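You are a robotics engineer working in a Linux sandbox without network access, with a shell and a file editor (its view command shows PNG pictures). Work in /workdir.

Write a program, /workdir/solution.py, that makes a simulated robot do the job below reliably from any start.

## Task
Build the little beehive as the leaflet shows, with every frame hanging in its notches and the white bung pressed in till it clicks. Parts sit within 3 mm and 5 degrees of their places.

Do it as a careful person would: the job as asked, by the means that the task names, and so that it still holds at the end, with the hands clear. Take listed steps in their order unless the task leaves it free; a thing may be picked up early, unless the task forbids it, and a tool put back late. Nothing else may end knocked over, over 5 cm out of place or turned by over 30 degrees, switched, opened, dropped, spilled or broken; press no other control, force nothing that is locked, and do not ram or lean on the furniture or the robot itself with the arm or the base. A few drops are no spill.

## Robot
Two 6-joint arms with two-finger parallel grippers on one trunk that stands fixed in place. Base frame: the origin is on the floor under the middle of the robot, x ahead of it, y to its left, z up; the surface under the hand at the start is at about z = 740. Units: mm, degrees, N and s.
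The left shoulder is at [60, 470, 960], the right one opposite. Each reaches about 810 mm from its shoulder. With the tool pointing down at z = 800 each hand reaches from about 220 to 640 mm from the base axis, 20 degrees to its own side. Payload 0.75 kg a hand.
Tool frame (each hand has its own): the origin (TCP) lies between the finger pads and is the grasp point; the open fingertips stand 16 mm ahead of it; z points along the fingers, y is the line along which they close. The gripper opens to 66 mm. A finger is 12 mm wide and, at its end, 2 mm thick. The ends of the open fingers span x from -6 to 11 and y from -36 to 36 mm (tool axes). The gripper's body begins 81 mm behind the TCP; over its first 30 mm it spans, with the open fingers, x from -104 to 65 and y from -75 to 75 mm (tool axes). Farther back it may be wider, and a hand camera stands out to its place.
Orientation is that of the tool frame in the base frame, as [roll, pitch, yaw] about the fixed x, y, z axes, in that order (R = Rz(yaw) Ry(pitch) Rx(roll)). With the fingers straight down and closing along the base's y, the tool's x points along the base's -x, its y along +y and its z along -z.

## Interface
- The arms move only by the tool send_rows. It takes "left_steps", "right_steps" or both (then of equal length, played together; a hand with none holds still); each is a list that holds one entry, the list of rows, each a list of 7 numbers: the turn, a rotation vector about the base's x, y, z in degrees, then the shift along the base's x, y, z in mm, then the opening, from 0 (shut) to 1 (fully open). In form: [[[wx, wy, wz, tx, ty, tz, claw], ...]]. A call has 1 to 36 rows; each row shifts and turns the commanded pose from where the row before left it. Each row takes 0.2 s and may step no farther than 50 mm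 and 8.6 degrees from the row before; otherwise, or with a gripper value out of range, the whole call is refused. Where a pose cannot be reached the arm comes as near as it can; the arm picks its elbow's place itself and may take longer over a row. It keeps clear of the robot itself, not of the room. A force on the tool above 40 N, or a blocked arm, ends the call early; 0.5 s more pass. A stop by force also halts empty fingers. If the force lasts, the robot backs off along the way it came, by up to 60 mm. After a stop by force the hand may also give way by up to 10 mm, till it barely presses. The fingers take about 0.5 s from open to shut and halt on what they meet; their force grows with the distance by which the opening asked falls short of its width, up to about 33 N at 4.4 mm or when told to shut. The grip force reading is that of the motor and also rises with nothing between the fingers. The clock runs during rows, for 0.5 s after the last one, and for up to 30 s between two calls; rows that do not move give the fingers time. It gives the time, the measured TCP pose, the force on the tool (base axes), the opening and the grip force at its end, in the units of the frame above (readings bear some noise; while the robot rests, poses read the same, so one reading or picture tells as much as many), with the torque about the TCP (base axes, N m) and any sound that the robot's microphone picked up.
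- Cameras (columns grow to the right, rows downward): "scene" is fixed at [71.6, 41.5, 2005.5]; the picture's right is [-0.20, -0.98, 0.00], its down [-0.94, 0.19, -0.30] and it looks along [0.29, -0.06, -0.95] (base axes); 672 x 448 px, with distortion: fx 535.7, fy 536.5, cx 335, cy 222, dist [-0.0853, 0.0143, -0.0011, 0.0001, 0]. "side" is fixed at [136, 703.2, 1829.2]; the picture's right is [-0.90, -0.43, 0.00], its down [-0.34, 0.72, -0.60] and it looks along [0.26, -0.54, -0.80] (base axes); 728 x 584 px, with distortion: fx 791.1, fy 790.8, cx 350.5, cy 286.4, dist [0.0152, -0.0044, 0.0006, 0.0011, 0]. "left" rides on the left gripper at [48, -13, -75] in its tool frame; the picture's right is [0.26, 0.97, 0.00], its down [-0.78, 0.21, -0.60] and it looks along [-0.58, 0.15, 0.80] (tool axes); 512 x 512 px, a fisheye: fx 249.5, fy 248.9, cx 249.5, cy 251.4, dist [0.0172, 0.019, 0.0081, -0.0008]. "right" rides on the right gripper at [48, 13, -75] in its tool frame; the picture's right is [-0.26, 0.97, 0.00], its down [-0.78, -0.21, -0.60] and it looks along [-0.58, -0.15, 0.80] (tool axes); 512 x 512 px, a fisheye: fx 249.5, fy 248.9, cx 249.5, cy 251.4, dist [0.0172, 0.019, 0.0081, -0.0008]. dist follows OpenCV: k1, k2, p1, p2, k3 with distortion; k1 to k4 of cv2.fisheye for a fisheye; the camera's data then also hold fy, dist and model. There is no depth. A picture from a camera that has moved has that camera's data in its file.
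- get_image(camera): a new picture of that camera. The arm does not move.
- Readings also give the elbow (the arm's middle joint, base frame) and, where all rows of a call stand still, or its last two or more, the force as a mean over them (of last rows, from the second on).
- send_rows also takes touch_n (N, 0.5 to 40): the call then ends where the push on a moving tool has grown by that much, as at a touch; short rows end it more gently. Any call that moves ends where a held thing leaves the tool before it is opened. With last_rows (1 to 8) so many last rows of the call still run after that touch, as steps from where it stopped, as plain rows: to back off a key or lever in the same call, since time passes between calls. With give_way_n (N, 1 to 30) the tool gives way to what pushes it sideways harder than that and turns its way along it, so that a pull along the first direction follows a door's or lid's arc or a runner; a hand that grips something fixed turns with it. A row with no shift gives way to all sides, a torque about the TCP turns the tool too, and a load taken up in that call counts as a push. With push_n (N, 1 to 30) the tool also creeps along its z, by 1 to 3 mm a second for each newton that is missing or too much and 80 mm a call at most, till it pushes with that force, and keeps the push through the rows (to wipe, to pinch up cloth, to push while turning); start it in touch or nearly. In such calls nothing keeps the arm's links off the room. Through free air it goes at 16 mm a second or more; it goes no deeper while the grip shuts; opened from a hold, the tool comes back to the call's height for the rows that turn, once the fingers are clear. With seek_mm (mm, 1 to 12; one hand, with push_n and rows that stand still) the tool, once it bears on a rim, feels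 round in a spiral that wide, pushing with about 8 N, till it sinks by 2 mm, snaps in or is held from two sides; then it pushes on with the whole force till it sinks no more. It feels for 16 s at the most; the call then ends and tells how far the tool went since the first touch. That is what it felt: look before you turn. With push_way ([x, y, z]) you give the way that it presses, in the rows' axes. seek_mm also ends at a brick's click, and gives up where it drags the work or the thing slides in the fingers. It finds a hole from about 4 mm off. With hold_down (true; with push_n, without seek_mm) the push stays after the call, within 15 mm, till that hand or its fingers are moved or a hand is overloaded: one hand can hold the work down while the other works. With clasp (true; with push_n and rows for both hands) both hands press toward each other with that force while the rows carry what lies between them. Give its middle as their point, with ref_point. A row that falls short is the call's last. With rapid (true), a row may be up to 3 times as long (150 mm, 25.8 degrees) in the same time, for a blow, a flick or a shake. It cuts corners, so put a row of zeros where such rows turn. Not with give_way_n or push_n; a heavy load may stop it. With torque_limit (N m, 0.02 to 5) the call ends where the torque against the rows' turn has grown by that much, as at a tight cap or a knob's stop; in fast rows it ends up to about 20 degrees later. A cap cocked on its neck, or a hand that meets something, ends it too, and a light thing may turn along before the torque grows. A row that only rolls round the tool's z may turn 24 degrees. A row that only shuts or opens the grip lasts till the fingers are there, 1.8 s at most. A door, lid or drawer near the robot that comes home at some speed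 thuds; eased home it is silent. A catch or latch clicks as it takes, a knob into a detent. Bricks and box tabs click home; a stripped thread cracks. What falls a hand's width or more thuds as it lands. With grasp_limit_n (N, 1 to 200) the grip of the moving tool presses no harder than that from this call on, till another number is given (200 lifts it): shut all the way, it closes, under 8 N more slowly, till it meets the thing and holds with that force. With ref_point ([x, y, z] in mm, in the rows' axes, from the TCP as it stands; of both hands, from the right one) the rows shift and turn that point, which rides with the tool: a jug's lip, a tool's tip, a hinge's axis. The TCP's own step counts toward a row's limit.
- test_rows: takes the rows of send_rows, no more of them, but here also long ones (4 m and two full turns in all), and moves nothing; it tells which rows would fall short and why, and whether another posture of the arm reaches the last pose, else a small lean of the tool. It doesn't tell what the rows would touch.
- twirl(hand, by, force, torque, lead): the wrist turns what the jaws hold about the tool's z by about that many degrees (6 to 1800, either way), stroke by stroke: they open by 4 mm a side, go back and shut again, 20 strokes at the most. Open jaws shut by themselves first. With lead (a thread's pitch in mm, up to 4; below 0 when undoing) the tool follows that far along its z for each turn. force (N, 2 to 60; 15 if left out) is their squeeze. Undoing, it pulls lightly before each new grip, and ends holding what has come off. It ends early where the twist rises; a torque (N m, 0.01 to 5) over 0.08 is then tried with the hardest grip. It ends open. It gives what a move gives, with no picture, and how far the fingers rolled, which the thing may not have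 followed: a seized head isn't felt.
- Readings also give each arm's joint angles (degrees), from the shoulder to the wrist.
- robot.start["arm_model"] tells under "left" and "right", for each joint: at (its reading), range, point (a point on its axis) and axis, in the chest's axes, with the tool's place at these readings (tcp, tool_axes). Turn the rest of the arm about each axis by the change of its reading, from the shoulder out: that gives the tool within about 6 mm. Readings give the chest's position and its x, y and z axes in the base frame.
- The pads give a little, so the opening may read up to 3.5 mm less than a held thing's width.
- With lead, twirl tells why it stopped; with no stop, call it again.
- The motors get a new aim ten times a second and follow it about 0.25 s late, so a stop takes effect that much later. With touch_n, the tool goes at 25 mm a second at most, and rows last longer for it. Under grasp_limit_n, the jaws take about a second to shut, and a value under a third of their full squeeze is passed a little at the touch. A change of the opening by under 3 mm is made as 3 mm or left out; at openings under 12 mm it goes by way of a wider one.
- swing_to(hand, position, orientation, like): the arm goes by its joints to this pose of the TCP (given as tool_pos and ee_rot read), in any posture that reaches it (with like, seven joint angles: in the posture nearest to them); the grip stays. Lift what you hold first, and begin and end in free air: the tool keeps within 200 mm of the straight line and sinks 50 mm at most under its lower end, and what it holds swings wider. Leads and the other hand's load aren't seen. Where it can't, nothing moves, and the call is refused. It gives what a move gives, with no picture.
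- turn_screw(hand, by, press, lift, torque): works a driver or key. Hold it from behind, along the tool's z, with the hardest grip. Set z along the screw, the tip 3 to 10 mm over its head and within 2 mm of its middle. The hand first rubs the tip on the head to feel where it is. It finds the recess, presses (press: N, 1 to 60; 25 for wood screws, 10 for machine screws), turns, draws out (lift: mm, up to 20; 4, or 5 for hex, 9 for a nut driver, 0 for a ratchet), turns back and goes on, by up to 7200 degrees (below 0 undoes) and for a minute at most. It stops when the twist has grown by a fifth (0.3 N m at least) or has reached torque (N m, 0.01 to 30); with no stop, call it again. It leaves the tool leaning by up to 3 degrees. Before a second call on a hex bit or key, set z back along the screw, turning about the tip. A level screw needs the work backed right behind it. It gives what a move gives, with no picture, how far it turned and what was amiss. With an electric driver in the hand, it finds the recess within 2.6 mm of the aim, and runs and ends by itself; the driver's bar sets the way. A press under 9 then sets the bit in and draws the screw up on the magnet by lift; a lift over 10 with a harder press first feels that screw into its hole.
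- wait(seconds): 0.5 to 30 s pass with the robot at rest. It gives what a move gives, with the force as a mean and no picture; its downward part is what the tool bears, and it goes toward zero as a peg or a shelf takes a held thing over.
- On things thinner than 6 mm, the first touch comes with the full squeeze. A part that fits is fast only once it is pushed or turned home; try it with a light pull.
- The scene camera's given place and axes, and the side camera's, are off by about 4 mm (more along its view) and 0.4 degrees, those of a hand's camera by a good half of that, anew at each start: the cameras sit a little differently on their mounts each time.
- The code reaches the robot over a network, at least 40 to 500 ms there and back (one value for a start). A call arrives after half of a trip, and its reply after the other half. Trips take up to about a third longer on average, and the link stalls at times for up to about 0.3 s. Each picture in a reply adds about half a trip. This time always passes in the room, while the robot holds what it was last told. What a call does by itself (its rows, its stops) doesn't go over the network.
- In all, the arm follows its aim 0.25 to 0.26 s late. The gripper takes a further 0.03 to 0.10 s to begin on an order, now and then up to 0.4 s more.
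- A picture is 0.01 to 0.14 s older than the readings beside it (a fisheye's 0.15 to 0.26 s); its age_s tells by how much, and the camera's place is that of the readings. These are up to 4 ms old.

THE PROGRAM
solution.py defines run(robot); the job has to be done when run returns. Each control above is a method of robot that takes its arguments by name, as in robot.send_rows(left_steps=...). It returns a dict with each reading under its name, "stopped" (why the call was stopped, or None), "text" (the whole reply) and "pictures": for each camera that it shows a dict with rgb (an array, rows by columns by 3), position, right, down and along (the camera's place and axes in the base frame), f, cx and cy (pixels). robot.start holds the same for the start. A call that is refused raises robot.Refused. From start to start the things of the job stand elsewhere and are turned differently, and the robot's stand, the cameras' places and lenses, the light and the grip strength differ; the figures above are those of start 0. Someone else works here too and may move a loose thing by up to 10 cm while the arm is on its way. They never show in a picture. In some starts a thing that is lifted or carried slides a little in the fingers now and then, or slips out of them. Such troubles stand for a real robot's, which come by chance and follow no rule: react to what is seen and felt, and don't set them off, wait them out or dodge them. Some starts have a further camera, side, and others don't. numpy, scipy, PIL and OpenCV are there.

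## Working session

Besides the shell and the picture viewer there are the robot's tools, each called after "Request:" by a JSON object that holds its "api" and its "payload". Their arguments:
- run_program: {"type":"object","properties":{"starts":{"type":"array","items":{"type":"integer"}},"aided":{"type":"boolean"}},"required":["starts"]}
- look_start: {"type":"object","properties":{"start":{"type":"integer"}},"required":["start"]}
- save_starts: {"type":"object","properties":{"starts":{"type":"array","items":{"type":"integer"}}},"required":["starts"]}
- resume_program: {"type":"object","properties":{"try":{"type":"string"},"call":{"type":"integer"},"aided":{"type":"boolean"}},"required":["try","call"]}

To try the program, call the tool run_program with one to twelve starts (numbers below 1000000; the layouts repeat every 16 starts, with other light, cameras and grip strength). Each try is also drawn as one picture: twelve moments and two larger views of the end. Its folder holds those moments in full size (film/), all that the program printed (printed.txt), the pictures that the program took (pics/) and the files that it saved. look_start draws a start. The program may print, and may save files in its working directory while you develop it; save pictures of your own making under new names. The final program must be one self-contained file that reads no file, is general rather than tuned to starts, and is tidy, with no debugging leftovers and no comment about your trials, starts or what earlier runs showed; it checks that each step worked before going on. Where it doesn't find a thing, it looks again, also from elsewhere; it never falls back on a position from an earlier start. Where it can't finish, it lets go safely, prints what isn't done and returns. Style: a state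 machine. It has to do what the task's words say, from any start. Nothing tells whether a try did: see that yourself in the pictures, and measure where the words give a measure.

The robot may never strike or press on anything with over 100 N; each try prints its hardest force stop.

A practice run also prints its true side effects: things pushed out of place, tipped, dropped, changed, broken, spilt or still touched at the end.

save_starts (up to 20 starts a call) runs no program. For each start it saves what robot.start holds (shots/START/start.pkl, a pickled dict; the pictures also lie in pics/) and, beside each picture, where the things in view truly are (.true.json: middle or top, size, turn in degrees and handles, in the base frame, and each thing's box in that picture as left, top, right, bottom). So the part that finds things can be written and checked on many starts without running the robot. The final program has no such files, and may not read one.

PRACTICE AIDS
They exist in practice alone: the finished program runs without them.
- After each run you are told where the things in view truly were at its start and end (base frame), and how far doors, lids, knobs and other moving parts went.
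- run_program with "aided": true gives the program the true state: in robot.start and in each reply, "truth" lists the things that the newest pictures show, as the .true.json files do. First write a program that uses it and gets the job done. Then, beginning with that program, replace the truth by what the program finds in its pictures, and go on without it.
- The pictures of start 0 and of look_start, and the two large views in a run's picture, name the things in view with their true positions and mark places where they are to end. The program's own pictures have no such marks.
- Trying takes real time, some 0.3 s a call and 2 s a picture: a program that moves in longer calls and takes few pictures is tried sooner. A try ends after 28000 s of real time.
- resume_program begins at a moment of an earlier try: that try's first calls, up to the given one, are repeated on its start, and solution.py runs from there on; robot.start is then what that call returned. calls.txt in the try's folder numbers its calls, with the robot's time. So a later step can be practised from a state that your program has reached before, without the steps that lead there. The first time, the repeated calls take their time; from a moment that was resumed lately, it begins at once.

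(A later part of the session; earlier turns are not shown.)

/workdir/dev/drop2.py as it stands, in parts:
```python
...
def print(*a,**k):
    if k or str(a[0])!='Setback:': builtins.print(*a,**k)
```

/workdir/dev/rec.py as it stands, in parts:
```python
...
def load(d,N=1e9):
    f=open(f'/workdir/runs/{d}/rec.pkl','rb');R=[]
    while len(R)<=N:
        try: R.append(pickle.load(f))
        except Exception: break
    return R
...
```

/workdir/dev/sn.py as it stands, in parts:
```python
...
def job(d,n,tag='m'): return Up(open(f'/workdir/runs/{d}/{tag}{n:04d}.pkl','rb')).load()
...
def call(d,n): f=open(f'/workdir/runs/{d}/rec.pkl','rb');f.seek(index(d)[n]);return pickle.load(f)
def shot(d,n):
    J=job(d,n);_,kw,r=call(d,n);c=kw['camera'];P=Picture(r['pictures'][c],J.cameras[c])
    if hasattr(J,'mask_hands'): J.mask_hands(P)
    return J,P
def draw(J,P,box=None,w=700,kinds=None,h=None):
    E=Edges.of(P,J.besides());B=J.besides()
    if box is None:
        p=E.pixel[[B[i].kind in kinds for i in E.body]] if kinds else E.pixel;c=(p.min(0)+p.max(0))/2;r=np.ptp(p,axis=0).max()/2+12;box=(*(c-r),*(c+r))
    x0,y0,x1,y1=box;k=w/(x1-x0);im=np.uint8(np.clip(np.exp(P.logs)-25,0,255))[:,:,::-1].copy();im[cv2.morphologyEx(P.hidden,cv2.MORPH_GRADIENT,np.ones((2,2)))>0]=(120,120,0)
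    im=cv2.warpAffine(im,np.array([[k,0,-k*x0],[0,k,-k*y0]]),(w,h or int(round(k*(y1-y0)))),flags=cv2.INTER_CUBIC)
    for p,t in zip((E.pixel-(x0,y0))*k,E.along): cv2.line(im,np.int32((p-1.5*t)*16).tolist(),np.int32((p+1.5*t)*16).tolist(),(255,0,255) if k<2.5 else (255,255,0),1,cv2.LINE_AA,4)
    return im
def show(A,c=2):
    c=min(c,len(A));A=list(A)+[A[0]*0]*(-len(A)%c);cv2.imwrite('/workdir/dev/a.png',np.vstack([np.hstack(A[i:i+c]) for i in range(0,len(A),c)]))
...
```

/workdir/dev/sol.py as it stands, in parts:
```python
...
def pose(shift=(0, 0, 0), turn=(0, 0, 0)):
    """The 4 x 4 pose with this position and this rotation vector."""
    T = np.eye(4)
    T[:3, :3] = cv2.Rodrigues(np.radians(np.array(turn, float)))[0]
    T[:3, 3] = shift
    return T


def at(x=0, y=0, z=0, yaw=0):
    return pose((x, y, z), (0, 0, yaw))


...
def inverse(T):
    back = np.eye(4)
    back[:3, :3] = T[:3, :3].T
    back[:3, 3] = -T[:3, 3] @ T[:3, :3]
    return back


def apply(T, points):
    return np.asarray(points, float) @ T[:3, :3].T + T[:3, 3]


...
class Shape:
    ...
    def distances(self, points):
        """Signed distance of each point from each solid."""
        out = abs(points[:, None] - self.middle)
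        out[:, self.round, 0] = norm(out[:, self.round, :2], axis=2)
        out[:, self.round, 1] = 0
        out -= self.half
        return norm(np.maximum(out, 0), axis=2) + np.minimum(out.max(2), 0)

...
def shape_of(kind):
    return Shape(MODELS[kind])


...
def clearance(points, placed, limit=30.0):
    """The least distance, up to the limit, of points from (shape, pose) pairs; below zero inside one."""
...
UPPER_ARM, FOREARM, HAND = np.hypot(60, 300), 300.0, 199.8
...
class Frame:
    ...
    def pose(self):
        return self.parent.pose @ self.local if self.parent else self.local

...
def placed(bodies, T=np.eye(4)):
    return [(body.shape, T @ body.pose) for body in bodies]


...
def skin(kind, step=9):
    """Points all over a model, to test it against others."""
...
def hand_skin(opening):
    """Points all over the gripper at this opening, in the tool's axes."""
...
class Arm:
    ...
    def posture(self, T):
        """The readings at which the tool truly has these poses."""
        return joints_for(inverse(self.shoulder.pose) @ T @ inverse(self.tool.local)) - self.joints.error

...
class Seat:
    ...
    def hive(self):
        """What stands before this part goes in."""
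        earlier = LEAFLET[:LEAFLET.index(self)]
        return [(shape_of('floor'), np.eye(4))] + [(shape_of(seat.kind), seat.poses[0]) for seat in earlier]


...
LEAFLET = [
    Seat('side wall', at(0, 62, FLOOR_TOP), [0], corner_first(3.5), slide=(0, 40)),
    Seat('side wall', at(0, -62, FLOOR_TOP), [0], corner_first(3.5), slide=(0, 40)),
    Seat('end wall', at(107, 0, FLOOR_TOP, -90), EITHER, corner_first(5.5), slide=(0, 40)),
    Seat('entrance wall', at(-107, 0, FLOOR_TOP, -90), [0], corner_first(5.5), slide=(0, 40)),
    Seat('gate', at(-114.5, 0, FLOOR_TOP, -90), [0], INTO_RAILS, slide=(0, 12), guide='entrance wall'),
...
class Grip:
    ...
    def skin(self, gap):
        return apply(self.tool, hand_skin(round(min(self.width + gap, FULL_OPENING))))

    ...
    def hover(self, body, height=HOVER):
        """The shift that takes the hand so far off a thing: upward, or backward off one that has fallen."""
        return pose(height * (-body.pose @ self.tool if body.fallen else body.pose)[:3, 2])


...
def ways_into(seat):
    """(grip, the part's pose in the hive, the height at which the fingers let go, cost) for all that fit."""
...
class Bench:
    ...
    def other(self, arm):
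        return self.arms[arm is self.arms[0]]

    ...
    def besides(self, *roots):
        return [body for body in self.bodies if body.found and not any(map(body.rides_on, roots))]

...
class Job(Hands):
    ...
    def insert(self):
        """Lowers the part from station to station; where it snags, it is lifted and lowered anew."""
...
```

Request:
{"api": "run_program", "payload": {"starts": [35,36,37,38,40,42,43,47], "aided": true}}

```text
start 35: the program ran to its end; ended at 1158 s after 518 calls; force stops 0; side effects: none; picture: runs/053_start35/film.png
truly, at the start (base frame, mm): hive floor middle [489.0, -54.0, 809.0], turned -85.0 degrees; notched side wall middle [531.0, 281.0, 798.0], turned -90.0 degrees; notched side wall middle [583.0, 281.0, 798.0], turned -90.0 degrees; end wall middle [479.0, 213.0, 798.0], turned -90.0 degrees; entrance wall middle [475.0, 349.0, 798.0], turned -90.0 degrees; wax frame middle [331.0, 352.0, 808.0], turned -78.0 degrees; wax frame middle [341.0, 309.0, 808.0], turned -78.0 degrees; wax frame middle [350.0, 267.0, 808.0], turned -78.0 degrees; wax frame middle [360.0, 224.0, 808.0], turned -78.0 degrees; queen excluder middle [369.0, 181.0, 802.0], turned -78.0 degrees; candy feeder middle [325.0, -167.0, 782.0], turned 128.0 degrees; entrance gate middle [281.0, 57.0, 770.0], turned -68.0 degrees; crown board middle [312.0, -415.0, 751.0], turned -80.0 degrees; hive roof middle [512.0, -428.0, 768.0], turned 90.0 degrees; feed hole bung middle [298.0, -258.0, 750.0], turned -82.0 degrees; small parts block middle [301.0, 35.0, 753.0], turned -68.0 degrees
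truly, at the end (base frame, mm): hive floor middle [440.0, -3.0, 809.0], turned -117.0 degrees; notched side wall middle [375.0, 6.0, 802.0], turned -117.0 degrees; notched side wall middle [487.0, -48.0, 802.0], turned -117.0 degrees; end wall middle [383.0, -116.0, 802.0], turned -27.0 degrees; entrance wall middle [481.0, 79.0, 802.0], turned 153.0 degrees; wax frame middle [331.0, 352.0, 808.0], turned -78.0 degrees; wax frame middle [341.0, 309.0, 808.0], turned -78.0 degrees; wax frame middle [350.0, 267.0, 808.0], turned -78.0 degrees; wax frame middle [360.0, 224.0, 808.0], turned -78.0 degrees; queen excluder middle [369.0, 181.0, 802.0], turned -78.0 degrees; candy feeder middle [386.0, -222.0, 757.0], turned -172.0 degrees; entrance gate middle [487.0, 91.0, 778.0], turned 153.0 degrees; crown board middle [312.0, -415.0, 751.0], turned -80.0 degrees; hive roof middle [512.0, -428.0, 768.0], turned 90.0 degrees; feed hole bung middle [298.0, -258.0, 750.0], turned -82.0 degrees
Not fitted: feeder, excluder, frame, frame, frame, frame, crown board, bung, roof

start 36: the program ran to its end; ended at 1069 s after 548 calls; force stops 0; side effects: none; picture: runs/053_start36/film.png
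truly, at the start (base frame, mm): hive floor middle [453.0, -60.0, 809.0], turned -96.0 degrees; notched side wall middle [544.0, 282.0, 798.0], turned -90.0 degrees; notched side wall middle [596.0, 282.0, 798.0], turned -90.0 degrees; end wall middle [492.0, 214.0, 798.0], turned -90.0 degrees; entrance wall middle [488.0, 350.0, 798.0], turned -90.0 degrees; wax frame middle [357.0, 411.0, 808.0], turned -81.0 degrees; wax frame middle [364.0, 368.0, 808.0], turned -81.0 degrees; wax frame middle [370.0, 324.0, 808.0], turned -81.0 degrees; wax frame middle [377.0, 281.0, 808.0], turned -81.0 degrees; queen excluder middle [384.0, 237.0, 802.0], turned -81.0 degrees; candy feeder middle [615.0, -144.0, 782.0], turned -19.0 degrees; entrance gate middle [291.0, 70.0, 770.0], turned -103.0 degrees; crown board middle [333.0, -414.0, 751.0], turned -99.0 degrees; hive roof middle [549.0, -406.0, 768.0], turned -95.0 degrees; feed hole bung middle [626.0, 51.0, 750.0], turned 5.0 degrees; frame cradle middle [370.0, 324.0, 791.0], turned -81.0 degrees
truly, at the end (base frame, mm): hive floor middle [407.0, -56.0, 809.0], turned 31.0 degrees; notched side wall middle [393.0, 7.0, 802.0], turned 31.0 degrees; notched side wall middle [456.0, -100.0, 802.0], turned 31.0 degrees; end wall middle [516.0, 9.0, 802.0], turned 121.0 degrees; entrance wall middle [329.0, -103.0, 802.0], turned -59.0 degrees; wax frame middle [357.0, 411.0, 808.0], turned -81.0 degrees; wax frame middle [364.0, 368.0, 808.0], turned -81.0 degrees; wax frame middle [370.0, 324.0, 808.0], turned -81.0 degrees; wax frame middle [377.0, 281.0, 808.0], turned -81.0 degrees; queen excluder middle [384.0, 237.0, 802.0], turned -81.0 degrees; candy feeder middle [380.0, -240.0, 782.0], turned 90.0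 degrees; entrance gate middle [280.0, 214.0, 756.0], turned 163.0 degrees; crown board middle [333.0, -414.0, 751.0], turned -99.0 degrees; hive roof middle [549.0, -406.0, 768.0], turned -95.0 degrees; feed hole bung middle [626.0, 51.0, 750.0], turned 5.0 degrees; frame cradle middle [370.0, 324.0, 791.0], turned -81.0 degrees
Not fitted: gate, feeder, excluder, frame, frame, frame, frame, crown board, bung, roof

start 37: the program ran to its end; ended at 1868 s after 1139 calls; force stops 0; side effects: none; picture: runs/053_start37/film.png
truly, at the start (base frame, mm): hive floor middle [540.0, -48.0, 809.0], turned 2.0 degrees; notched side wall middle [552.0, 251.0, 798.0], turned -90.0 degrees; notched side wall middle [604.0, 251.0, 798.0], turned -90.0 degrees; end wall middle [500.0, 183.0, 798.0], turned -90.0 degrees; entrance wall middle [496.0, 319.0, 798.0], turned -90.0 degrees; wax frame middle [391.0, 329.0, 808.0], turned -96.0 degrees; wax frame middle [386.0, 285.0, 808.0], turned -96.0 degrees; wax frame middle [382.0, 241.0, 808.0], turned -96.0 degrees; wax frame middle [378.0, 197.0, 808.0], turned -96.0 degrees; queen excluder middle [373.0, 154.0, 802.0], turned -96.0 degrees; candy feeder middle [401.0, -232.0, 782.0], turned 138.0 degrees; entrance gate middle [328.0, 42.0, 770.0], turned -86.0 degrees; crown board middle [415.0, -439.0, 751.0], turned -76.0 degrees; hive roof middle [738.0, -470.0, 768.0], turned 27.0 degrees; feed hole bung middle [299.0, -183.0, 750.0], turned 26.0 degrees; frame cradle middle [382.0, 241.0, 791.0], turned -96.0 degrees
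truly, at the end (base frame, mm): hive floor middle [543.0, -53.0, 809.0], turned 1.0 degrees; notched side wall middle [652.0, 158.0, 760.0], turned -111.0 degrees; notched side wall middle [670.0, 239.0, 767.0], turned -92.0 degrees; end wall middle [509.0, 178.0, 798.0], turned -93.0 degrees; entrance wall middle [512.0, 314.0, 798.0], turned -93.0 degrees; wax frame middle [391.0, 329.0, 808.0], turned -96.0 degrees; wax frame middle [386.0, 285.0, 808.0], turned -96.0 degrees; wax frame middle [382.0, 241.0, 808.0], turned -96.0 degrees; wax frame middle [378.0, 197.0, 808.0], turned -96.0 degrees; queen excluder middle [373.0, 154.0, 802.0], turned -96.0 degrees; candy feeder middle [401.0, -232.0, 782.0], turned 138.0 degrees; entrance gate middle [328.0, 42.0, 770.0], turned -86.0 degrees; crown board middle [415.0, -439.0, 751.0], turned -76.0 degrees; hive roof middle [738.0, -470.0, 768.0], turned 27.0 degrees; feed hole bung middle [299.0, -183.0, 750.0], turned 26.0 degrees
Not fitted: side wall, side wall, end wall, entrance wall, gate, feeder, excluder, frame, frame, frame, frame, crown board, bung, roof

start 38: the program ran to its end; ended at 1389 s after 677 calls; force stops 0; side effects: hv back was dropped, not set down; hv side1 was dropped, not set down; hv front was dropped, not set down; picture: runs/053_start38/film.png
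truly, at the start (base frame, mm): hive floor middle [529.0, -8.0, 809.0], turned -120.0 degrees; notched side wall middle [604.0, 336.0, 798.0], turned -87.0 degrees; notched side wall middle [656.0, 338.0, 798.0], turned -87.0 degrees; end wall middle [556.0, 265.0, 798.0], turned -87.0 degrees; entrance wall middle [544.0, 400.0, 798.0], turned -87.0 degrees; wax frame middle [407.0, 383.0, 808.0], turned -99.0 degrees; wax frame middle [400.0, 340.0, 808.0], turned -99.0 degrees; wax frame middle [393.0, 296.0, 808.0], turned -99.0 degrees; wax frame middle [387.0, 253.0, 808.0], turned -99.0 degrees; queen excluder middle [380.0, 209.0, 802.0], turned -99.0 degrees; candy feeder middle [333.0, -95.0, 782.0], turned 165.0 degrees; entrance gate middle [325.0, 121.0, 770.0], turned -87.0 degrees; crown board middle [374.0, -360.0, 751.0], turned -99.0 degrees; hive roof middle [586.0, -350.0, 768.0], turned -81.0 degrees; feed hole bung middle [325.0, 4.0, 750.0], turned 79.0 degrees; frame cradle middle [393.0, 296.0, 791.0], turned -99.0 degrees
truly, at the end (base frame, mm): hive floor middle [484.0, 32.0, 809.0], turned -110.0 degrees; notched side wall middle [536.0, -10.0, 802.0], turned -110.0 degrees; notched side wall middle [419.0, 33.0, 802.0], turned -110.0 degrees; end wall middle [441.0, -88.0, 802.0], turned 160.0 degrees; entrance wall middle [516.0, 117.0, 802.0], turned 160.0 degrees; wax frame middle [407.0, 383.0, 808.0], turned -99.0 degrees; wax frame middle [400.0, 340.0, 808.0], turned -99.0 degrees; wax frame middle [393.0, 296.0, 808.0], turned -99.0 degrees; wax frame middle [387.0, 253.0, 808.0], turned -99.0 degrees; queen excluder middle [460.0, -34.0, 803.0], turned -110.0 degrees; candy feeder middle [452.0, -59.0, 794.0], turned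 -110.0 degrees; entrance gate middle [521.0, 129.0, 778.0], turned 160.0 degrees; crown board middle [374.0, -360.0, 751.0], turned -99.0 degrees; hive roof middle [586.0, -350.0, 768.0], turned -81.0 degrees; feed hole bung middle [325.0, 4.0, 750.0], turned 79.0 degrees; frame cradle middle [393.0, 296.0, 791.0], turned -99.0 degrees
Not fitted: frame, frame, frame, frame, crown board, bung, roof

start 40: the program ran to its end; ended at 924 s after 464 calls; force stops 0; side effects: none; picture: runs/053_start40/film.png
truly, at the start (base frame, mm): hive floor middle [538.0, -3.0, 809.0], turned -90.0 degrees; notched side wall middle [570.0, 350.0, 798.0], turned -82.0 degrees; notched side wall middle [621.0, 357.0, 798.0], turned -82.0 degrees; end wall middle [527.0, 276.0, 798.0], turned -82.0 degrees; entrance wall middle [505.0, 410.0, 798.0], turned -82.0 degrees; wax frame middle [388.0, 371.0, 808.0], turned -96.0 degrees; wax frame middle [383.0, 327.0, 808.0], turned -96.0 degrees; wax frame middle [378.0, 284.0, 808.0], turned -96.0 degrees; wax frame middle [374.0, 240.0, 808.0], turned -96.0 degrees; queen excluder middle [369.0, 196.0, 802.0], turned -96.0 degrees; candy feeder middle [374.0, -111.0, 782.0], turned 173.0 degrees; entrance gate middle [386.0, 56.0, 770.0], turned -105.0 degrees; crown board middle [363.0, -338.0, 751.0], turned 88.0 degrees; hive roof middle [574.0, -363.0, 768.0], turned -72.0 degrees; feed hole bung middle [658.0, 115.0, 750.0], turned -129.0 degrees; small parts block middle [389.0, 27.0, 753.0], turned -105.0 degrees
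truly, at the end (base frame, mm): hive floor middle [517.0, 59.0, 809.0], turned -105.0 degrees; notched side wall middle [571.0, 24.0, 802.0], turned -105.0 degrees; notched side wall middle [451.0, 56.0, 802.0], turned -105.0 degrees; end wall middle [482.0, -64.0, 802.0], turned -15.0 degrees; entrance wall middle [702.0, 434.0, 753.0], turned -41.0 degrees; wax frame middle [388.0, 371.0, 808.0], turned -96.0 degrees; wax frame middle [383.0, 327.0, 808.0], turned -96.0 degrees; wax frame middle [378.0, 284.0, 808.0], turned -96.0 degrees; wax frame middle [374.0, 240.0, 808.0], turned -96.0 degrees; queen excluder middle [369.0, 196.0, 802.0], turned -96.0 degrees; candy feeder middle [374.0, -111.0, 782.0], turned 173.0 degrees; entrance gate middle [386.0, 56.0, 770.0], turned -105.0 degrees; crown board middle [363.0, -338.0, 751.0], turned 88.0 degrees; hive roof middle [574.0, -363.0, 768.0], turned -72.0 degrees; feed hole bung middle [658.0, 115.0, 750.0], turned -129.0 degrees; frame cradle middle [378.0, 284.0, 791.0], turned -96.0 degrees
Not fitted: entrance wall, gate, feeder, excluder, frame, frame, frame, frame, crown board, bung, roof

start 42: the program ran to its end; ended at 681 s after 354 calls; force stops 0; side effects: none; picture: runs/053_start42/film.png
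truly, at the start (base frame, mm): hive floor middle [565.0, 0.0, 809.0], turned -112.0 degrees; notched side wall middle [597.0, 335.0, 798.0], turned -78.0 degrees; notched side wall middle [647.0, 346.0, 798.0], turned -78.0 degrees; end wall middle [559.0, 258.0, 798.0], turned -78.0 degrees; entrance wall middle [528.0, 390.0, 798.0], turned -78.0 degrees; wax frame middle [360.0, 446.0, 808.0], turned -78.0 degrees; wax frame middle [369.0, 403.0, 808.0], turned -78.0 degrees; wax frame middle [378.0, 360.0, 808.0], turned -78.0 degrees; wax frame middle [388.0, 317.0, 808.0], turned -78.0 degrees; queen excluder middle [397.0, 274.0, 802.0], turned -78.0 degrees; candy feeder middle [363.0, -122.0, 782.0], turned 69.0 degrees; entrance gate middle [363.0, 114.0, 770.0], turned -105.0 degrees; crown board middle [401.0, -416.0, 751.0], turned 87.0 degrees; hive roof middle [586.0, -324.0, 768.0], turned -89.0 degrees; feed hole bung middle [400.0, -198.0, 750.0], turned -97.0 degrees; small parts block middle [366.0, 85.0, 753.0], turned -105.0 degrees
truly, at the end (base frame, mm): hive floor middle [475.0, 58.0, 809.0], turned -105.0 degrees; notched side wall middle [530.0, 22.0, 802.0], turned -105.0 degrees; notched side wall middle [410.0, 54.0, 802.0], turned -105.0 degrees; end wall middle [444.0, -65.0, 802.0], turned -15.0 degrees; entrance wall middle [499.0, 146.0, 802.0], turned 165.0 degrees; wax frame middle [360.0, 446.0, 808.0], turned -78.0 degrees; wax frame middle [369.0, 403.0, 808.0], turned -78.0 degrees; wax frame middle [378.0, 360.0, 808.0], turned -78.0 degrees; wax frame middle [388.0, 317.0, 808.0], turned -78.0 degrees; queen excluder middle [397.0, 274.0, 802.0], turned -78.0 degrees; candy feeder middle [363.0, -122.0, 782.0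], turned 69.0 degrees; entrance gate middle [517.0, 83.0, 768.0], turned 165.0 degrees; crown board middle [401.0, -416.0, 751.0], turned 87.0 degrees; hive roof middle [586.0, -324.0, 768.0], turned -89.0 degrees; feed hole bung middle [400.0, -198.0, 750.0], turned -97.0 degrees; frame cradle middle [378.0, 360.0, 791.0], turned -78.0 degrees
Not fitted: gate, feeder, excluder, frame, frame, frame, frame, crown board, bung, roof

start 43: the program ran to its end; ended at 263 s after 84 calls; force stops 0; side effects: none; picture: runs/053_start43/film.png
truly, at the start (base frame, mm): hive floor middle [539.0, -76.0, 809.0], turned -88.0 degrees; notched side wall middle [559.0, 254.0, 798.0], turned -84.0 degrees; notched side wall middle [611.0, 259.0, 798.0], turned -84.0 degrees; end wall middle [515.0, 180.0, 798.0], turned -84.0 degrees; entrance wall middle [496.0, 315.0, 798.0], turned -84.0 degrees; wax frame middle [373.0, 365.0, 808.0], turned -92.0 degrees; wax frame middle [372.0, 321.0, 808.0], turned -92.0 degrees; wax frame middle [370.0, 277.0, 808.0], turned -92.0 degrees; wax frame middle [369.0, 233.0, 808.0], turned -92.0 degrees; queen excluder middle [368.0, 189.0, 802.0], turned -92.0 degrees; candy feeder middle [355.0, -133.0, 782.0], turned 13.0 degrees; entrance gate middle [378.0, 35.0, 770.0], turned -92.0 degrees; crown board middle [369.0, -429.0, 751.0], turned -82.0 degrees; hive roof middle [570.0, -453.0, 768.0], turned 81.0 degrees; feed hole bung middle [344.0, -275.0, 750.0], turned 102.0 degrees; frame cradle middle [370.0, 277.0, 791.0], turned -92.0 degrees
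truly, at the end (base frame, mm): hive floor middle [522.0, -28.0, 809.0], turned -82.0 degrees; notched side wall middle [558.0, 203.0, 775.0], turned -84.0 degrees; notched side wall middle [611.0, 259.0, 798.0], turned -84.0 degrees; end wall middle [508.0, 179.0, 798.0], turned -84.0 degrees; entrance wall middle [489.0, 315.0, 797.0], turned -84.0 degrees; wax frame middle [373.0, 365.0, 808.0], turned -92.0 degrees; wax frame middle [372.0, 321.0, 808.0], turned -92.0 degrees; wax frame middle [370.0, 277.0, 808.0], turned -92.0 degrees; wax frame middle [369.0, 233.0, 808.0], turned -92.0 degrees; queen excluder middle [368.0, 189.0, 802.0], turned -92.0 degrees; candy feeder middle [355.0, -133.0, 782.0], turned 13.0 degrees; entrance gate middle [378.0, 35.0, 770.0], turned -92.0 degrees; crown board middle [369.0, -429.0, 751.0], turned -82.0 degrees; hive roof middle [570.0, -453.0, 768.0], turned 81.0 degrees; feed hole bung middle [344.0, -275.0, 750.0], turned 102.0 degrees
Not fitted: side wall, side wall, end wall, entrance wall, gate, feeder, excluder, frame, frame, frame, frame, crown board, bung, roof

start 47: the program ran to its end; ended at 1605 s after 729 calls; force stops 0; side effects: none; picture: runs/053_start47/film.png
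truly, at the start (base frame, mm): hive floor middle [537.0, -52.0, 809.0], turned -3.0 degrees; notched side wall middle [584.0, 314.0, 798.0], turned -106.0 degrees; notched side wall middle [634.0, 299.0, 798.0], turned -106.0 degrees; end wall middle [515.0, 263.0, 798.0], turned -106.0 degrees; entrance wall middle [549.0, 395.0, 798.0], turned -106.0 degrees; wax frame middle [366.0, 415.0, 808.0], turned -88.0 degrees; wax frame middle [368.0, 371.0, 808.0], turned -88.0 degrees; wax frame middle [369.0, 327.0, 808.0], turned -88.0 degrees; wax frame middle [371.0, 283.0, 808.0], turned -88.0 degrees; queen excluder middle [373.0, 239.0, 802.0], turned -88.0 degrees; candy feeder middle [326.0, -113.0, 782.0], turned 16.0 degrees; entrance gate middle [323.0, 138.0, 770.0], turned -80.0 degrees; crown board middle [355.0, -337.0, 751.0], turned -95.0 degrees; hive roof middle [599.0, -363.0, 768.0], turned 26.0 degrees; feed hole bung middle [497.0, 78.0, 750.0], turned 94.0 degrees; frame cradle middle [369.0, 327.0, 791.0], turned -88.0 degrees
truly, at the end (base frame, mm): hive floor middle [428.0, -93.0, 809.0], turned 10.0 degrees; notched side wall middle [439.0, -29.0, 802.0], turned 10.0 degrees; notched side wall middle [460.0, -150.0, 802.0], turned 10.0 degrees; end wall middle [554.0, -71.0, 802.0], turned -80.0 degrees; entrance wall middle [339.0, -108.0, 802.0], turned -80.0 degrees; wax frame middle [366.0, 415.0, 808.0], turned -88.0 degrees; wax frame middle [368.0, 371.0, 808.0], turned -88.0 degrees; wax frame middle [369.0, 327.0, 808.0], turned -88.0 degrees; wax frame middle [371.0, 283.0, 808.0], turned -88.0 degrees; queen excluder middle [496.0, -81.0, 803.0], turned 10.0 degrees; candy feeder middle [524.0, -76.0, 794.0], turned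 -169.0 degrees; entrance gate middle [326.0, -110.0, 778.0], turned -80.0 degrees; crown board middle [353.0, -339.0, 751.0], turned -95.0 degrees; hive roof middle [599.0, -363.0, 768.0], turned 26.0 degrees; feed hole bung middle [497.0, 78.0, 750.0], turned 94.0 degrees; frame cradle middle [369.0, 327.0, 791.0], turned -88.0 degrees
Not fitted: frame, frame, frame, frame, crown board, bung, roof
```

```bash
cd /workdir/dev; for r in 35 36 37 38 40 42 43 47; do ./ev 053_start$r 170 | grep -v "purpose" | awk '/TRACE/{t=$0;next} t{print t;t=""} {print}' | sed 's/ t[0-9]* / /;s/grip \[.*//;s/T-B.*//;s/TROUBLE //' | cut -c1-135 | head -16; done
```

```text
## 053_start35
38 DROP side wall 10
60 TRACE side wall 0.79 [528.9 194 775.2] z [-0.9 -0 0.4] yaw -90 tilt 63 [([524, 190, 775], -90, 64), ([583, 281, 798], -90, 0)]
85 == take side wall left 
139 CHECK side wall [-0.6 0.4 0.1 0.2 -0.4 -0.4] 
488 DROP feeder 9
509 TRACE feeder 0.86 [ 395.7 -219.1 756.5] z [1 0.2 0] yaw 8 tilt 90 [([386, -222, 757], -172, 90)]
510 == set_aside feeder 
510 no hand can bring the feeder to its place
514 == set_aside feeder 
514 no hand can bring the feeder to its place
## 053_start36
295 DROP gate 5
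316 TRACE gate 0.89 [279.3 214.3 755.3] z [ 0.3 1 -0] yaw 163 tilt 90 [([280, 214, 756], 163, 90)]
317 == set_aside feeder 
317 == take feeder right 
353 CHECK feeder [ 0.3 -1.3 0 0 0 0.2] 
455 the left arm stopped: left hand out of reach, approached as far as the arm can
460 == pick_up gate 
461 the left arm stopped: stopped in row 10 (left hand): the arm was blocked (hand on the robot's body); 
466 == pick_up gate 
467 the left arm stopped: left hand out of reach, approached as far as the arm can
481 TRACE gate 0.89 [279.6 214.7 755.4] z [0.3 1 0] yaw 163 tilt 90 [([280, 214, 756], 163, 90)]
482 == pick_up gate 
489 the left arm stopped: left hand out of reach, approached as far as the arm can
494 == pick_up gate 
495 the left arm stopped: stopped in row 9 (left hand): the arm was blocked (hand on the robot's body); 
## 053_start37
42 DROP side wall 11
65 TRACE side wall 0.9 [644.7 190.9 784.9] z [-0.5 0.1 0.9] yaw -101 tilt 31 [([634, 191, 785], -101, 31), ([597, 251, 798], -90, 9)]
66 == take side wall left 
224 the side wall does not go in
276 the side wall does not go in
352 the side wall does not go in
450 the side wall does not go in
546 the side wall does not go in
649 the side wall does not go in
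734 the side wall does not go in
807 the side wall does not go in
892 the side wall does not go in
993 the side wall does not go in
1128 the side wall does not go in
## 053_start38
139 DROP side wall 14
159 TRACE side wall 0.85 [606.8 296.2 809.8] z [-0 0 1] yaw -92 tilt 0 [([515, 12, 802], -120, 0), ([604, 281, 810], -93, 0)]
160 == take side wall left 
210 CHECK side wall [ 0.2 -0.5 0.1 0.1 0 -0.1] 
228 DROP end wall 14
249 TRACE end wall 0.71 [489.2 100.1 802.4] z [ 0.6 -0.8 -0] yaw 41 tilt 91 [([485, 85, 802], -140, 90)]
250 == pick_up end wall 
268 == hold_out end wall 
273 == take end wall right 
351 CHECK end wall [-0.1 0.4 0.2 -0.1 -0 0.1] 
371 DROP entrance wall 15
394 TRACE entrance wall 0.82 [698.7 394.1 763.3] z [ 0.8 0.6 -0.2] yaw -52 tilt 101 [([696, 378, 763], -52, 99)]
418 == pick_up entrance wall 
433 == hold_out entrance wall 
438 == take entrance wall right 
## 053_start40
141 DROP side wall 15
147 CHECK side wall [-1.6 11.3 3 -0.3 -1.5 -5.4] 
147 the side wall sits 11.8 mm and 5.6 degrees off
151 == take side wall left 
221 the side wall does not go in
271 CHECK side wall [-38.2 0.7 -0.5 0.1 -0.5 -0.3] 
433 DROP entrance wall 13
455 TRACE entrance wall 0.83 [694.3 438.8 752.5] z [ 0.7 0.8 -0.1] yaw -41 tilt 93 [([702, 434, 753], -41, 92)]
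456 no hand can get hold of the entrance wall
460 no hand can get hold of the entrance wall
## 053_start42
313 DROP gate 13
338 TRACE gate 0.62 [522.1 78.6 767.5] z [0.2 1 0] yaw 169 tilt 89 [([517, 83, 768], 165, 90)]
339 no hand can get hold of the gate
346 no hand can get hold of the gate
## 053_start43
53 DROP side wall 9
75 TRACE side wall 0.7 [558.9 202.4 775.2] z [-0.9 -0.1 0.4] yaw -84 tilt 64 [([558, 203, 775], -84, 64), ([611, 259, 798], -84, 0)]
76 no hand can get hold of the side wall
80 no hand can get hold of the side wall
## 053_start47
414 DROP feeder 9
428 TRACE feeder 0.83 [ 388.2 -250.7 761.8] z [-0.8 0.5 0] yaw -167 tilt 89 [([380, -253, 763], 73, 90)]
454 == pick_up feeder 
464 the feeder is not where it was
478 TRACE feeder 0.79 [ 394.7 -253.9 762.1] z [-0.8 0.6 0] yaw 118 tilt 89 [([386, -256, 763], 62, 90)]
478 == pick_up feeder 
480 the feeder is not where it was
494 TRACE feeder 0.84 [ 394.9 -253.9 761.4] z [ 0.8 -0.6 0] yaw -155 tilt 90 [([386, -256, 763], 62, 90)]
494 == set_aside feeder 
494 == take feeder right 
520 CHECK feeder [ 1.3 -0.7 -0 -0 0 -0.9] 
606 DROP excluder 15
627 TRACE excluder 0.87 [419.5 115.7 753.3] z [-0.3 -0.9 0.1] yaw -142 tilt 81 [([410, 113, 754], -144, 82)]
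657 == pick_up excluder 
678 == hold_out excluder 
```

```bash
cd /workdir/dev; export OMP_NUM_THREADS=1 OPENBLAS_NUM_THREADS=1; awk '$1>=66 && $1<=230' ../runs/053_start37/log.txt | grep -v look | sed 's/  */ /g' | cut -c1-130 | head -24; cat > /tmp/q.py <<'E'
import sys;sys.path.insert(0,'/workdir/dev')
from sn import *
import glob
d='053_start36'
for f in sorted(glob.glob(f'/workdir/runs/{d}/pick_up*')):
    n=int(f[-8:-4]);J=job(d,n,'pick_up');g=J.way.pick.pinch;a=J.other(J.way.arm);T=J.part.pose@g.tool;H=g.hover(J.part)@T;tr=[(shape_of('trunk'),np.eye(4))]
    print(n,T[:3,3],T[:3,2],a.posture(H),[round(float(clearance(apply(X,hand_skin(66)),tr,99))) for X in (T,H)],apply(H,(0,0,-HAND)))
for n in (455,461,467,489,495):
    r=call(d,n)[2];print(n,r['left_tool_pos'],r['left_joint angles'],r['left_contact_force'],[v for k,v in r.items() if 'out of reach' in k])
E
python3 /tmp/q.py | cut -c1-260
```

```text
66 t183 plan 13 [550.2 -47.8 2.1] sid->(510,-38,-133) ent->(480,-28,-110)
66 t183 == take side wall left grip [-24.8 0.0 89.2] tilt 50 lean 0 slide 30.0 cost 1.4
81 t237 == carry side wall 
87 t252 == insert side wall 
91 t257 steer z140 miss [-0.3 0.4 -0.3 -0.1 0.0 -0.0] hand [-0.4 -1.0 0.9] Fz -1.6 T-B [-0.0 -0.1 -0.6] tilt 4
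96 t263 steer z127 miss [-0.2 -0.0 0.1 0.2 -0.4 0.2] hand [-0.4 -0.9 1.0] Fz -0.3 T-B [ 0.8 -0.4 -0.4] tilt 4
102 t272 steer z125 miss [-0.2 0.7 -0.2 0.5 0.2 0.1] hand [-0.4 -0.9 1.0] Fz -2.9 T-B [-0.2 -0.8 -0.2] tilt 4
105 t275 steer z112 miss [-0.3 -0.3 -2.3 0.1 -0.1 0.0] hand [-0.3 -1.0 0.7] Fz -2.1 T-B [-0.2 -0.2 -0.7] tilt 3
108 t278 steer z88 miss [ 0.7 -0.5 0.9 0.0 -0.3 -0.0] hand [-0.2 -0.9 0.6] Fz 0.9 T-B [ 0.8 -0.2 0.1] tilt 1
111 t281 steer z45 miss [-0.1 0.4 1.0 0.0 -0.2 0.2] hand [-0.5 -0.9 0.7] Fz -0.9 T-B [-0.6 0.0 -1.0] tilt 0
114 t284 steer z32 miss [ 1.1 -0.6 5.2 -0.1 -0.3 0.1] hand [-0.8 -1.1 0.9] Fz 7.0 T-B [-0.7 -0.2 -0.7] tilt 0
117 t287 steer z32 miss [ 1.1 -1.7 5.5 -1.0 -0.2 0.1] hand [-0.7 -1.0 1.3] Fz 11.3 T-B [-0.8 0.2 -1.0] tilt 0
120 t290 steer z32 miss [ 0.8 -1.0 6.0 -0.4 -0.1 0.1] hand [-0.9 -1.1 1.6] Fz 10.9 T-B [-0.6 -0.0 -0.5] tilt 0
123 t292 steer z32 miss [ 1.5 -2.7 7.1 -1.6 -0.2 0.1] hand [-0.6 -0.8 2.6] Fz 20.6 T-B [-0.1 0.6 -0.6] tilt 0
128 t303 steer z140 miss [-1.4 1.0 -1.9 0.3 0.4 0.4] hand [-0.3 -0.8 3.2] Fz -2.1 T-B [ 0.8 0.6 -1.0] tilt 3
131 t306 steer z140 miss [-0.3 -0.1 0.9 0.0 0.2 0.3] hand [-0.2 -0.9 3.3] Fz -4.3 T-B [ 1.0 0.4 -0.8] tilt 4
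134 t309 steer z127 miss [ 0.4 0.2 2.3 -0.0 -0.2 0.1] hand [ 0.1 -0.9 3.4] Fz -0.3 T-B [1.2 0.1 0.2] tilt 4
137 t311 steer z127 miss [ 0.7 -0.8 0.7 -0.1 -0.4 -0.2] hand [ 0.0 -0.8 3.1] Fz 0.7 T-B [ 0.9 0.0 -0.1] tilt 4
140 t314 steer z125 miss [0.3 0.6 0.7 0.2 0.4 0.0] hand [ 0.0 -0.8 3.2] Fz -2.0 T-B [ 0.3 0.1 -0.2] tilt 3
143 t317 steer z112 miss [-0.7 0.1 -1.0 0.1 0.1 0.2] hand [ 0.2 -0.8 3.4] Fz 0.4 T-B [1.1 0.4 0.1] tilt 2
146 t320 steer z88 miss [ 0.0 -0.2 1.4 -0.0 -0.2 -0.1] hand [ 0.2 -0.7 3.5] Fz -0.6 T-B [ 1.3 0.5 -0.4] tilt 1
149 t324 steer z45 miss [ 0.8 0.0 1.3 0.0 -0.3 0.1] hand [-0.2 -0.8 3.5] Fz 0.7 T-B [-0.5 0.6 -0.3] tilt 0
152 t327 steer z35 miss [ 1.0 -0.4 7.4 -0.3 -0.3 0.2] hand [-0.3 -0.5 3.7] Fz 1.2 T-B [-0.7 -0.2 -0.4] tilt 1
155 t330 steer z35 miss [ 1.0 -0.8 8.2 -0.2 -0.1 0.0] hand [-1.2 -1.0 4.3] Fz 11.9 T-B [-0.8 0.3 -1.2] tilt 0
448 [282.2 204.1 768.0] [ 0.4 -0.1 -0.9] [-62.1   9.2 135.4  44.2  28.5  10.5] [22, 7] [ 186.0  224.7 1003.1]
460 [272.0 198.5 784.1] [ 0.3 -0.5 -0.8] [ -42.2    2.8  152.2 -124.8   19.2 -161.9] [24, 9] [202.1 338.4 985.3]
466 [272.3 198.5 784.0] [ 0.3 -0.5 -0.8] [ -42.1    2.9  152.1 -124.0   19.1 -162.8] [25, 10] [202.8 338.1 985.5]
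482 [282.1 203.7 767.5] [ 0.4 -0.1 -0.9] [-62.5   9.6 134.7  43.8  29.6  11.3] [22, 7] [ 186.1  221.4 1002.9]
494 [272.6 197.7 782.9] [ 0.3 -0.5 -0.8] [ -42.5    3.0  151.4 -121.3   18.2 -165.5] [25, 11] [204.7 335.2 986.3]
500 [272.8 197.6 782.8] [ 0.3 -0.5 -0.8] [ -42.5    3.0  151.3 -120.4   18.0 -166.5] [26, 11] [205.2 334.7 986.7]
516 [282.3 203.4 767.6] [ 0.4 -0.1 -0.9] [-62.6   9.5 134.9  44.1  29.5  10.9] [21, 7] [ 185.6  221.0 1002.7]
524 [272.9 197.3 782.8] [ 0.3 -0.5 -0.8] [ -43.0    2.9  151.5 -123.4   17.5 -163.8] [25, 10] [203.3 333.5 986.6]
530 [281.0 191.8 765.1] [ 0.4 -0.2 -0.9] [-61.9   8.5 140.8  67.1  18.9 168.6] [13, 6] [175.7 245.7 990.8]
455 [272.2, 212.8, 800.7] [62.4, 12.9, 0.0, 136.0, -51.7, 26.1, -3.2] [-3.4, 4.3, 4.1] ["row 4 (row 4: the arm would meet the robot's body; short by 6.0 mm and 0.0 degrees)"]
461 [237.8, 230.4, 828.1] [62.7, 3.4, 0.0, 138.7, -27.9, 31.0, 3.9] [1.9, 0.4, 0.7] []
467 [207.5, 229.5, 855.1] [60.6, -3.1, 0.0, 137.5, -4.8, 38.8, 15.9] [0.9, 0.5, 4.0] ["row 10 (row 10: the arm would meet the robot's body; short by 5.0 mm and 6.0 degrees)"]
489 [271.1, 214.3, 798.8] [62.3, 13.4, 0.0, 135.3, -48.6, 27.1, -6.9] [-2.8, 4.4, 4.3] ["row 4 (row 4: the arm would meet the robot's body; short by 6.0 mm and 1.0 degrees)"]
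495 [238.1, 230.4, 826.8] [62.5, 4.1, 0.0, 137.8, -26.3, 32.3, -1.5] [2.2, 0.5, 0.7] []
```

```bash
cd /workdir/dev; export OMP_NUM_THREADS=1 OPENBLAS_NUM_THREADS=1; cat sp.py | head -12; python3 sp.py 053_start37 122 123;  awk '$1>=224' ../runs/053_start37/log.txt | grep -E "== (take|put|slide|rel)|CHECK|TROU" | sed 's/  */ /g' | cut -c1-110 | head -24; grep -h "== take side" ../runs/05[02]*/log.txt | awk '{print $(NF-6),$(NF-2)}' | sort | uniq -c
```

```text
"""sp.py run n... : pictures with overlay"""
from sn import *
A=[]
for n in sys.argv[2:]:
    J,P=shot(sys.argv[1],int(n));A.append(draw(J,P,(0,0,512,512) if P.fisheye else (130,0,578,448),w=int(os.environ.get('W',420))))
show(A,int(os.environ.get('C',3)))
224 t410 TROUBLE the side wall does not go in
230 t421 == put_back side wall 
276 t488 TROUBLE the side wall does not go in
352 t609 TROUBLE the side wall does not go in
450 t763 TROUBLE the side wall does not go in
546 t918 TROUBLE the side wall does not go in
649 t1087 TROUBLE the side wall does not go in
734 t1230 TROUBLE the side wall does not go in
807 t1349 TROUBLE the side wall does not go in
892 t1485 TROUBLE the side wall does not go in
993 t1638 TROUBLE the side wall does not go in
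1128 t1832 TROUBLE the side wall does not go in
     11 20 0.0
      2 30 0.0
      9 40 30.0
      4 50 30.0
     10 60 40.0
```

View /workdir/dev/a.png

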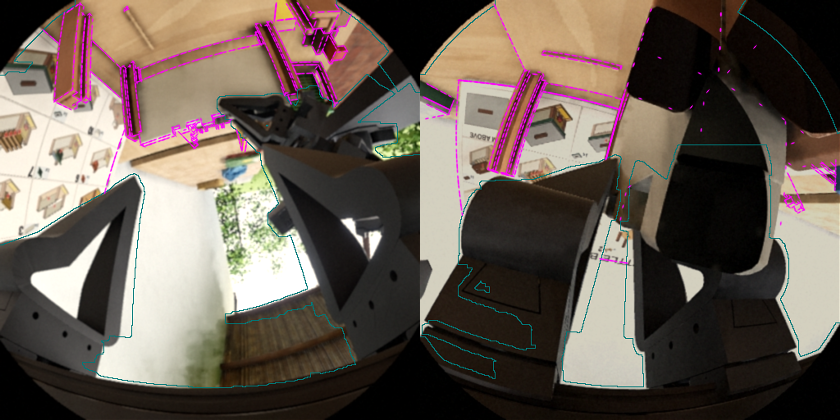

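```bash
cd /workdir/dev; export OMP_NUM_THREADS=1 OPENBLAS_NUM_THREADS=1; grep -h "== take side" ../runs/0[45]*/log.txt | sed 's/.*grip//;s/lean [-0-9]*//;s/cost.*//' | sort | uniq -c | sort -rn | head -12; cat > /tmp/q.py <<'E'
import sys;sys.path.insert(0,'/workdir/dev')
from sn import *
d='053_start37'
for n in (113,116,119,122,154):
    J=job(d,n);a=J.way.arm;S_=hand_skin(round(a.width));P=apply(inverse(J.hive.pose)@a.tool.pose,S_);D=J.hive.shape.distances(P).min(1);i=D.argmin()
    print(n,round(D[i],1),S_[i],P[i],(inverse(J.hive.pose)@J.part.pose)[:3,3],[(b.kind,round(float(c))) for b in J.besides(a.tool) for c in [clearance(apply(a.tool.pose,S_),placed([b]),40)] if c<40], 'post corner in tool',apply(inverse(a.tool.pose)@J.hive.pose,[(-95.3,62,138),(-118.7,62,138)]).tolist() and np.round(apply(inverse(a.tool.pose)@J.hive.pose,[(-95.3,62,138),(-118.7,62,138)])).tolist())
J,P=shot(d,119);show([draw(J,P,(240,40,460,220),w=800)])
E
python3 /tmp/q.py | cut -c1-260
```

```text
     17  [-41.9   0.0  89.6] tilt 60  slide 40.0 
     17  [-2.2  0.0 86.5] tilt 20  slide 0.0 
     14  [-7.5  0.0 88.6] tilt 40  slide 30.0 
     10  [-22.5   0.0  88.6] tilt 40  slide 30.0 
      7  [10.1  0.0 87.7] tilt 30  slide 0.0 
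      6  [-39.8   0.0  89.2] tilt 50  slide 30.0 
      5  [-10.1   0.0  87.7] tilt 30  slide 0.0 
      4  [-56.9   0.0  89.6] tilt 60  slide 40.0 
      4  [-24.8   0.0  89.2] tilt 50  slide 30.0 
      3  [ 2.2 -0.0 86.5] tilt 20  slide 0.0 
      2  [-22.5   0.0  88.6] tilt 40  slide 0.0 
      2  [-12.8   0.0  86.5] tilt 20  slide 0.0 
113 1.2 [ 64.0   0.0 -72.0] [-119.9   61.1  132.5] [ 1.5 61.5 49.1] [('floor', 1)] post corner in tool [[44.0, 1.0, -56.0], [59.0, 1.0, -75.0]]
116 1.3 [ 64.0   0.0 -72.0] [-120.0   61.1  132.5] [ 1.5 60.2 49.9] [('floor', 1)] post corner in tool [[44.0, 1.0, -56.0], [59.0, 1.0, -74.0]]
119 1.4 [ 64.0   0.0 -72.0] [-120.1   61.1  132.5] [ 1.1 60.8 50.1] [('floor', 1)] post corner in tool [[44.0, 1.0, -56.0], [59.0, 1.0, -74.0]]
122 1.1 [ 64.0  12.0 -72.0] [-119.8   72.9  131.7] [ 2.6 58.2 52.1] [('floor', 1)] post corner in tool [[44.0, 1.0, -56.0], [59.0, 1.0, -75.0]]
154 1.3 [ 64.0   0.0 -72.0] [-120.0   60.8  132.4] [ 1.7 60.8 54.1] [('floor', 1)] post corner in tool [[45.0, 1.0, -55.0], [59.0, 1.0, -74.0]]
```

View /workdir/dev/a.png

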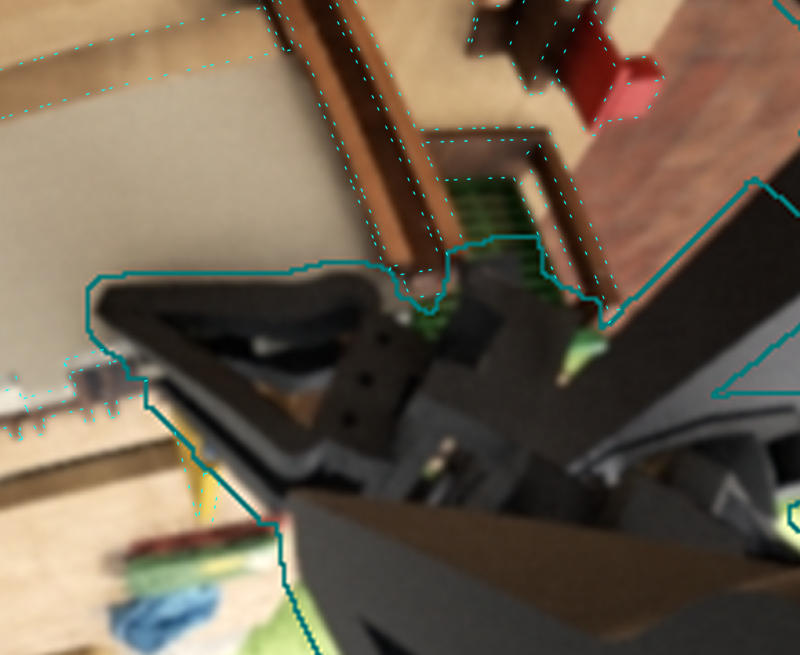

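```bash
cd /workdir/dev; export OMP_NUM_THREADS=1 OPENBLAS_NUM_THREADS=1; cat > /tmp/q.py <<'E'
import sys;sys.path.insert(0,'/workdir/dev')
from sn import *
body=skin('hand',2);body=body[(body[:,2]<-70)&(body[:,2]>-140)];print(len(hand_skin(10)))
for k in (0,1,2,3,4,5,6,7,10,11,12):
    seat=LEAFLET[k];out=[]
    for g,T,sl,c in ways_into(seat):
        X=at(z=sl)@T@g.tool;r=clearance(apply(X,body),seat.hive,8)
        if r<1:
            cam=clearance(apply(X,body[body[:,0]>25]),seat.hive,8)<1
            out.append('(%.0f,%.0f t%.0f s%.0f %.1f%s)'%(*g.tool[:2,3],np.degrees(np.arccos(-g.tool[2,2])),sl,r,'c' if cam else ''))
    print(seat.kind,len(ways_into(seat)),len(out),*sorted(set(o for o in out if not o.startswith('(-') ))[:12])
E
python3 /tmp/q.py | cut -c1-360
```

```text
1000
side wall 144 6 (25,-0 t50 s30 -2.5c) (37,-0 t40 s10 -0.5c) (8,0 t40 s10 -1.7c)
side wall 144 6 (25,-0 t50 s30 -2.5c) (37,-0 t40 s10 -0.5c) (8,0 t40 s10 -1.7c)
end wall 284 4 (18,0 t60 s40 -0.7c)
entrance wall 142 2 (18,0 t60 s40 -0.7c)
gate 7 0
feeder 74 0
excluder 264 4 (0,2 t60 s0 0.5)
frame 252 0
frame 144 0
crown board 76 0
bung 1128 0
```

```bash
cd /workdir/dev; export OMP_NUM_THREADS=1 OPENBLAS_NUM_THREADS=1; cat > /tmp/q.py <<'E'
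import sys;sys.path.insert(0,'/workdir/dev')
from sn import *
import glob
tr=shape_of('trunk')
for d in sorted(glob.glob('/workdir/runs/050_*'))+['/workdir/runs/053_start36']:
    f=open(d+'/rec.pkl','rb');A=[];n=-1
    while 1:
        try: name,kw,r=pickle.load(f)
        except Exception: break
        n+=1
        if name!='send_rows' or isinstance(r,str): continue
        h=list(kw)[0][:-6];T=pose(r[h+'_tool_pos'],Rotation.from_euler('xyz',r[h+'_ee_rot'],degrees=True).as_rotvec(degrees=True));P=apply(T,hand_skin(66));D=tr.distances(P).min(1);i=D.argmin()
        A.append((round(D[i]),n,np.int32(hand_skin(66)[i]).tolist(),np.int32(P[i]).tolist(),'STOP' if r['stopped'] or any('out of reach' in k for k in r) else ''))
    print(d[-3:],min(A))
    for a in [a for a in A if a[4]][:7]: print('   ',a)
E
python3 /tmp/q.py | cut -c1-200
```

```text
289 (57, 15, [64, 24, -92], [184, -117, 957], '')
290 (33, 385, [64, -24, -92], [168, -90, 912], '')
291 (39, 12, [24, -78, -73], [157, -315, 961], '')
292 (61, 298, [64, -24, -92], [196, 76, 897], '')
293 (46, 235, [64, 24, -72], [152, -9, 972], '')
    (308, 211, [24, -78, -73], [419, 230, 1048], 'STOP')
    (101, 509, [64, -24, -92], [220, 139, 983], 'STOP')
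294 (59, 761, [64, -24, -92], [192, 108, 940], '')
295 (86, 15, [64, -24, -92], [212, -56, 967], '')
296 (66, 12, [24, -78, -73], [191, -269, 964], '')
297 (64, 341, [24, 45, -182], [169, 107, 983], '')
298 (59, 117, [64, 24, -72], [170, -37, 977], '')
299 (42, 15, [24, -78, -73], [162, -240, 961], '')
300 (4, 694, [-116, -23, -138], [135, -41, 933], '')
    (197, 1201, [11, 78, -73], [323, -448, 988], 'STOP')
t36 (-19, 531, [-116, 23, -124], [115, 316, 899], '')
    (15, 455, [-40, -78, -104], [149, 208, 859], 'STOP')
    (-5, 461, [24, -78, -104], [130, 246, 903], 'STOP')
    (-8, 467, [24, -78, -73], [125, 201, 922], 'STOP')
    (15, 489, [-40, -78, -104], [149, 208, 859], 'STOP')
    (-2, 495, [24, -78, -104], [132, 250, 904], 'STOP')
    (-10, 501, [24, -78, -73], [125, 204, 919], 'STOP')
    (12, 519, [-40, -78, -104], [147, 206, 861], 'STOP')
```

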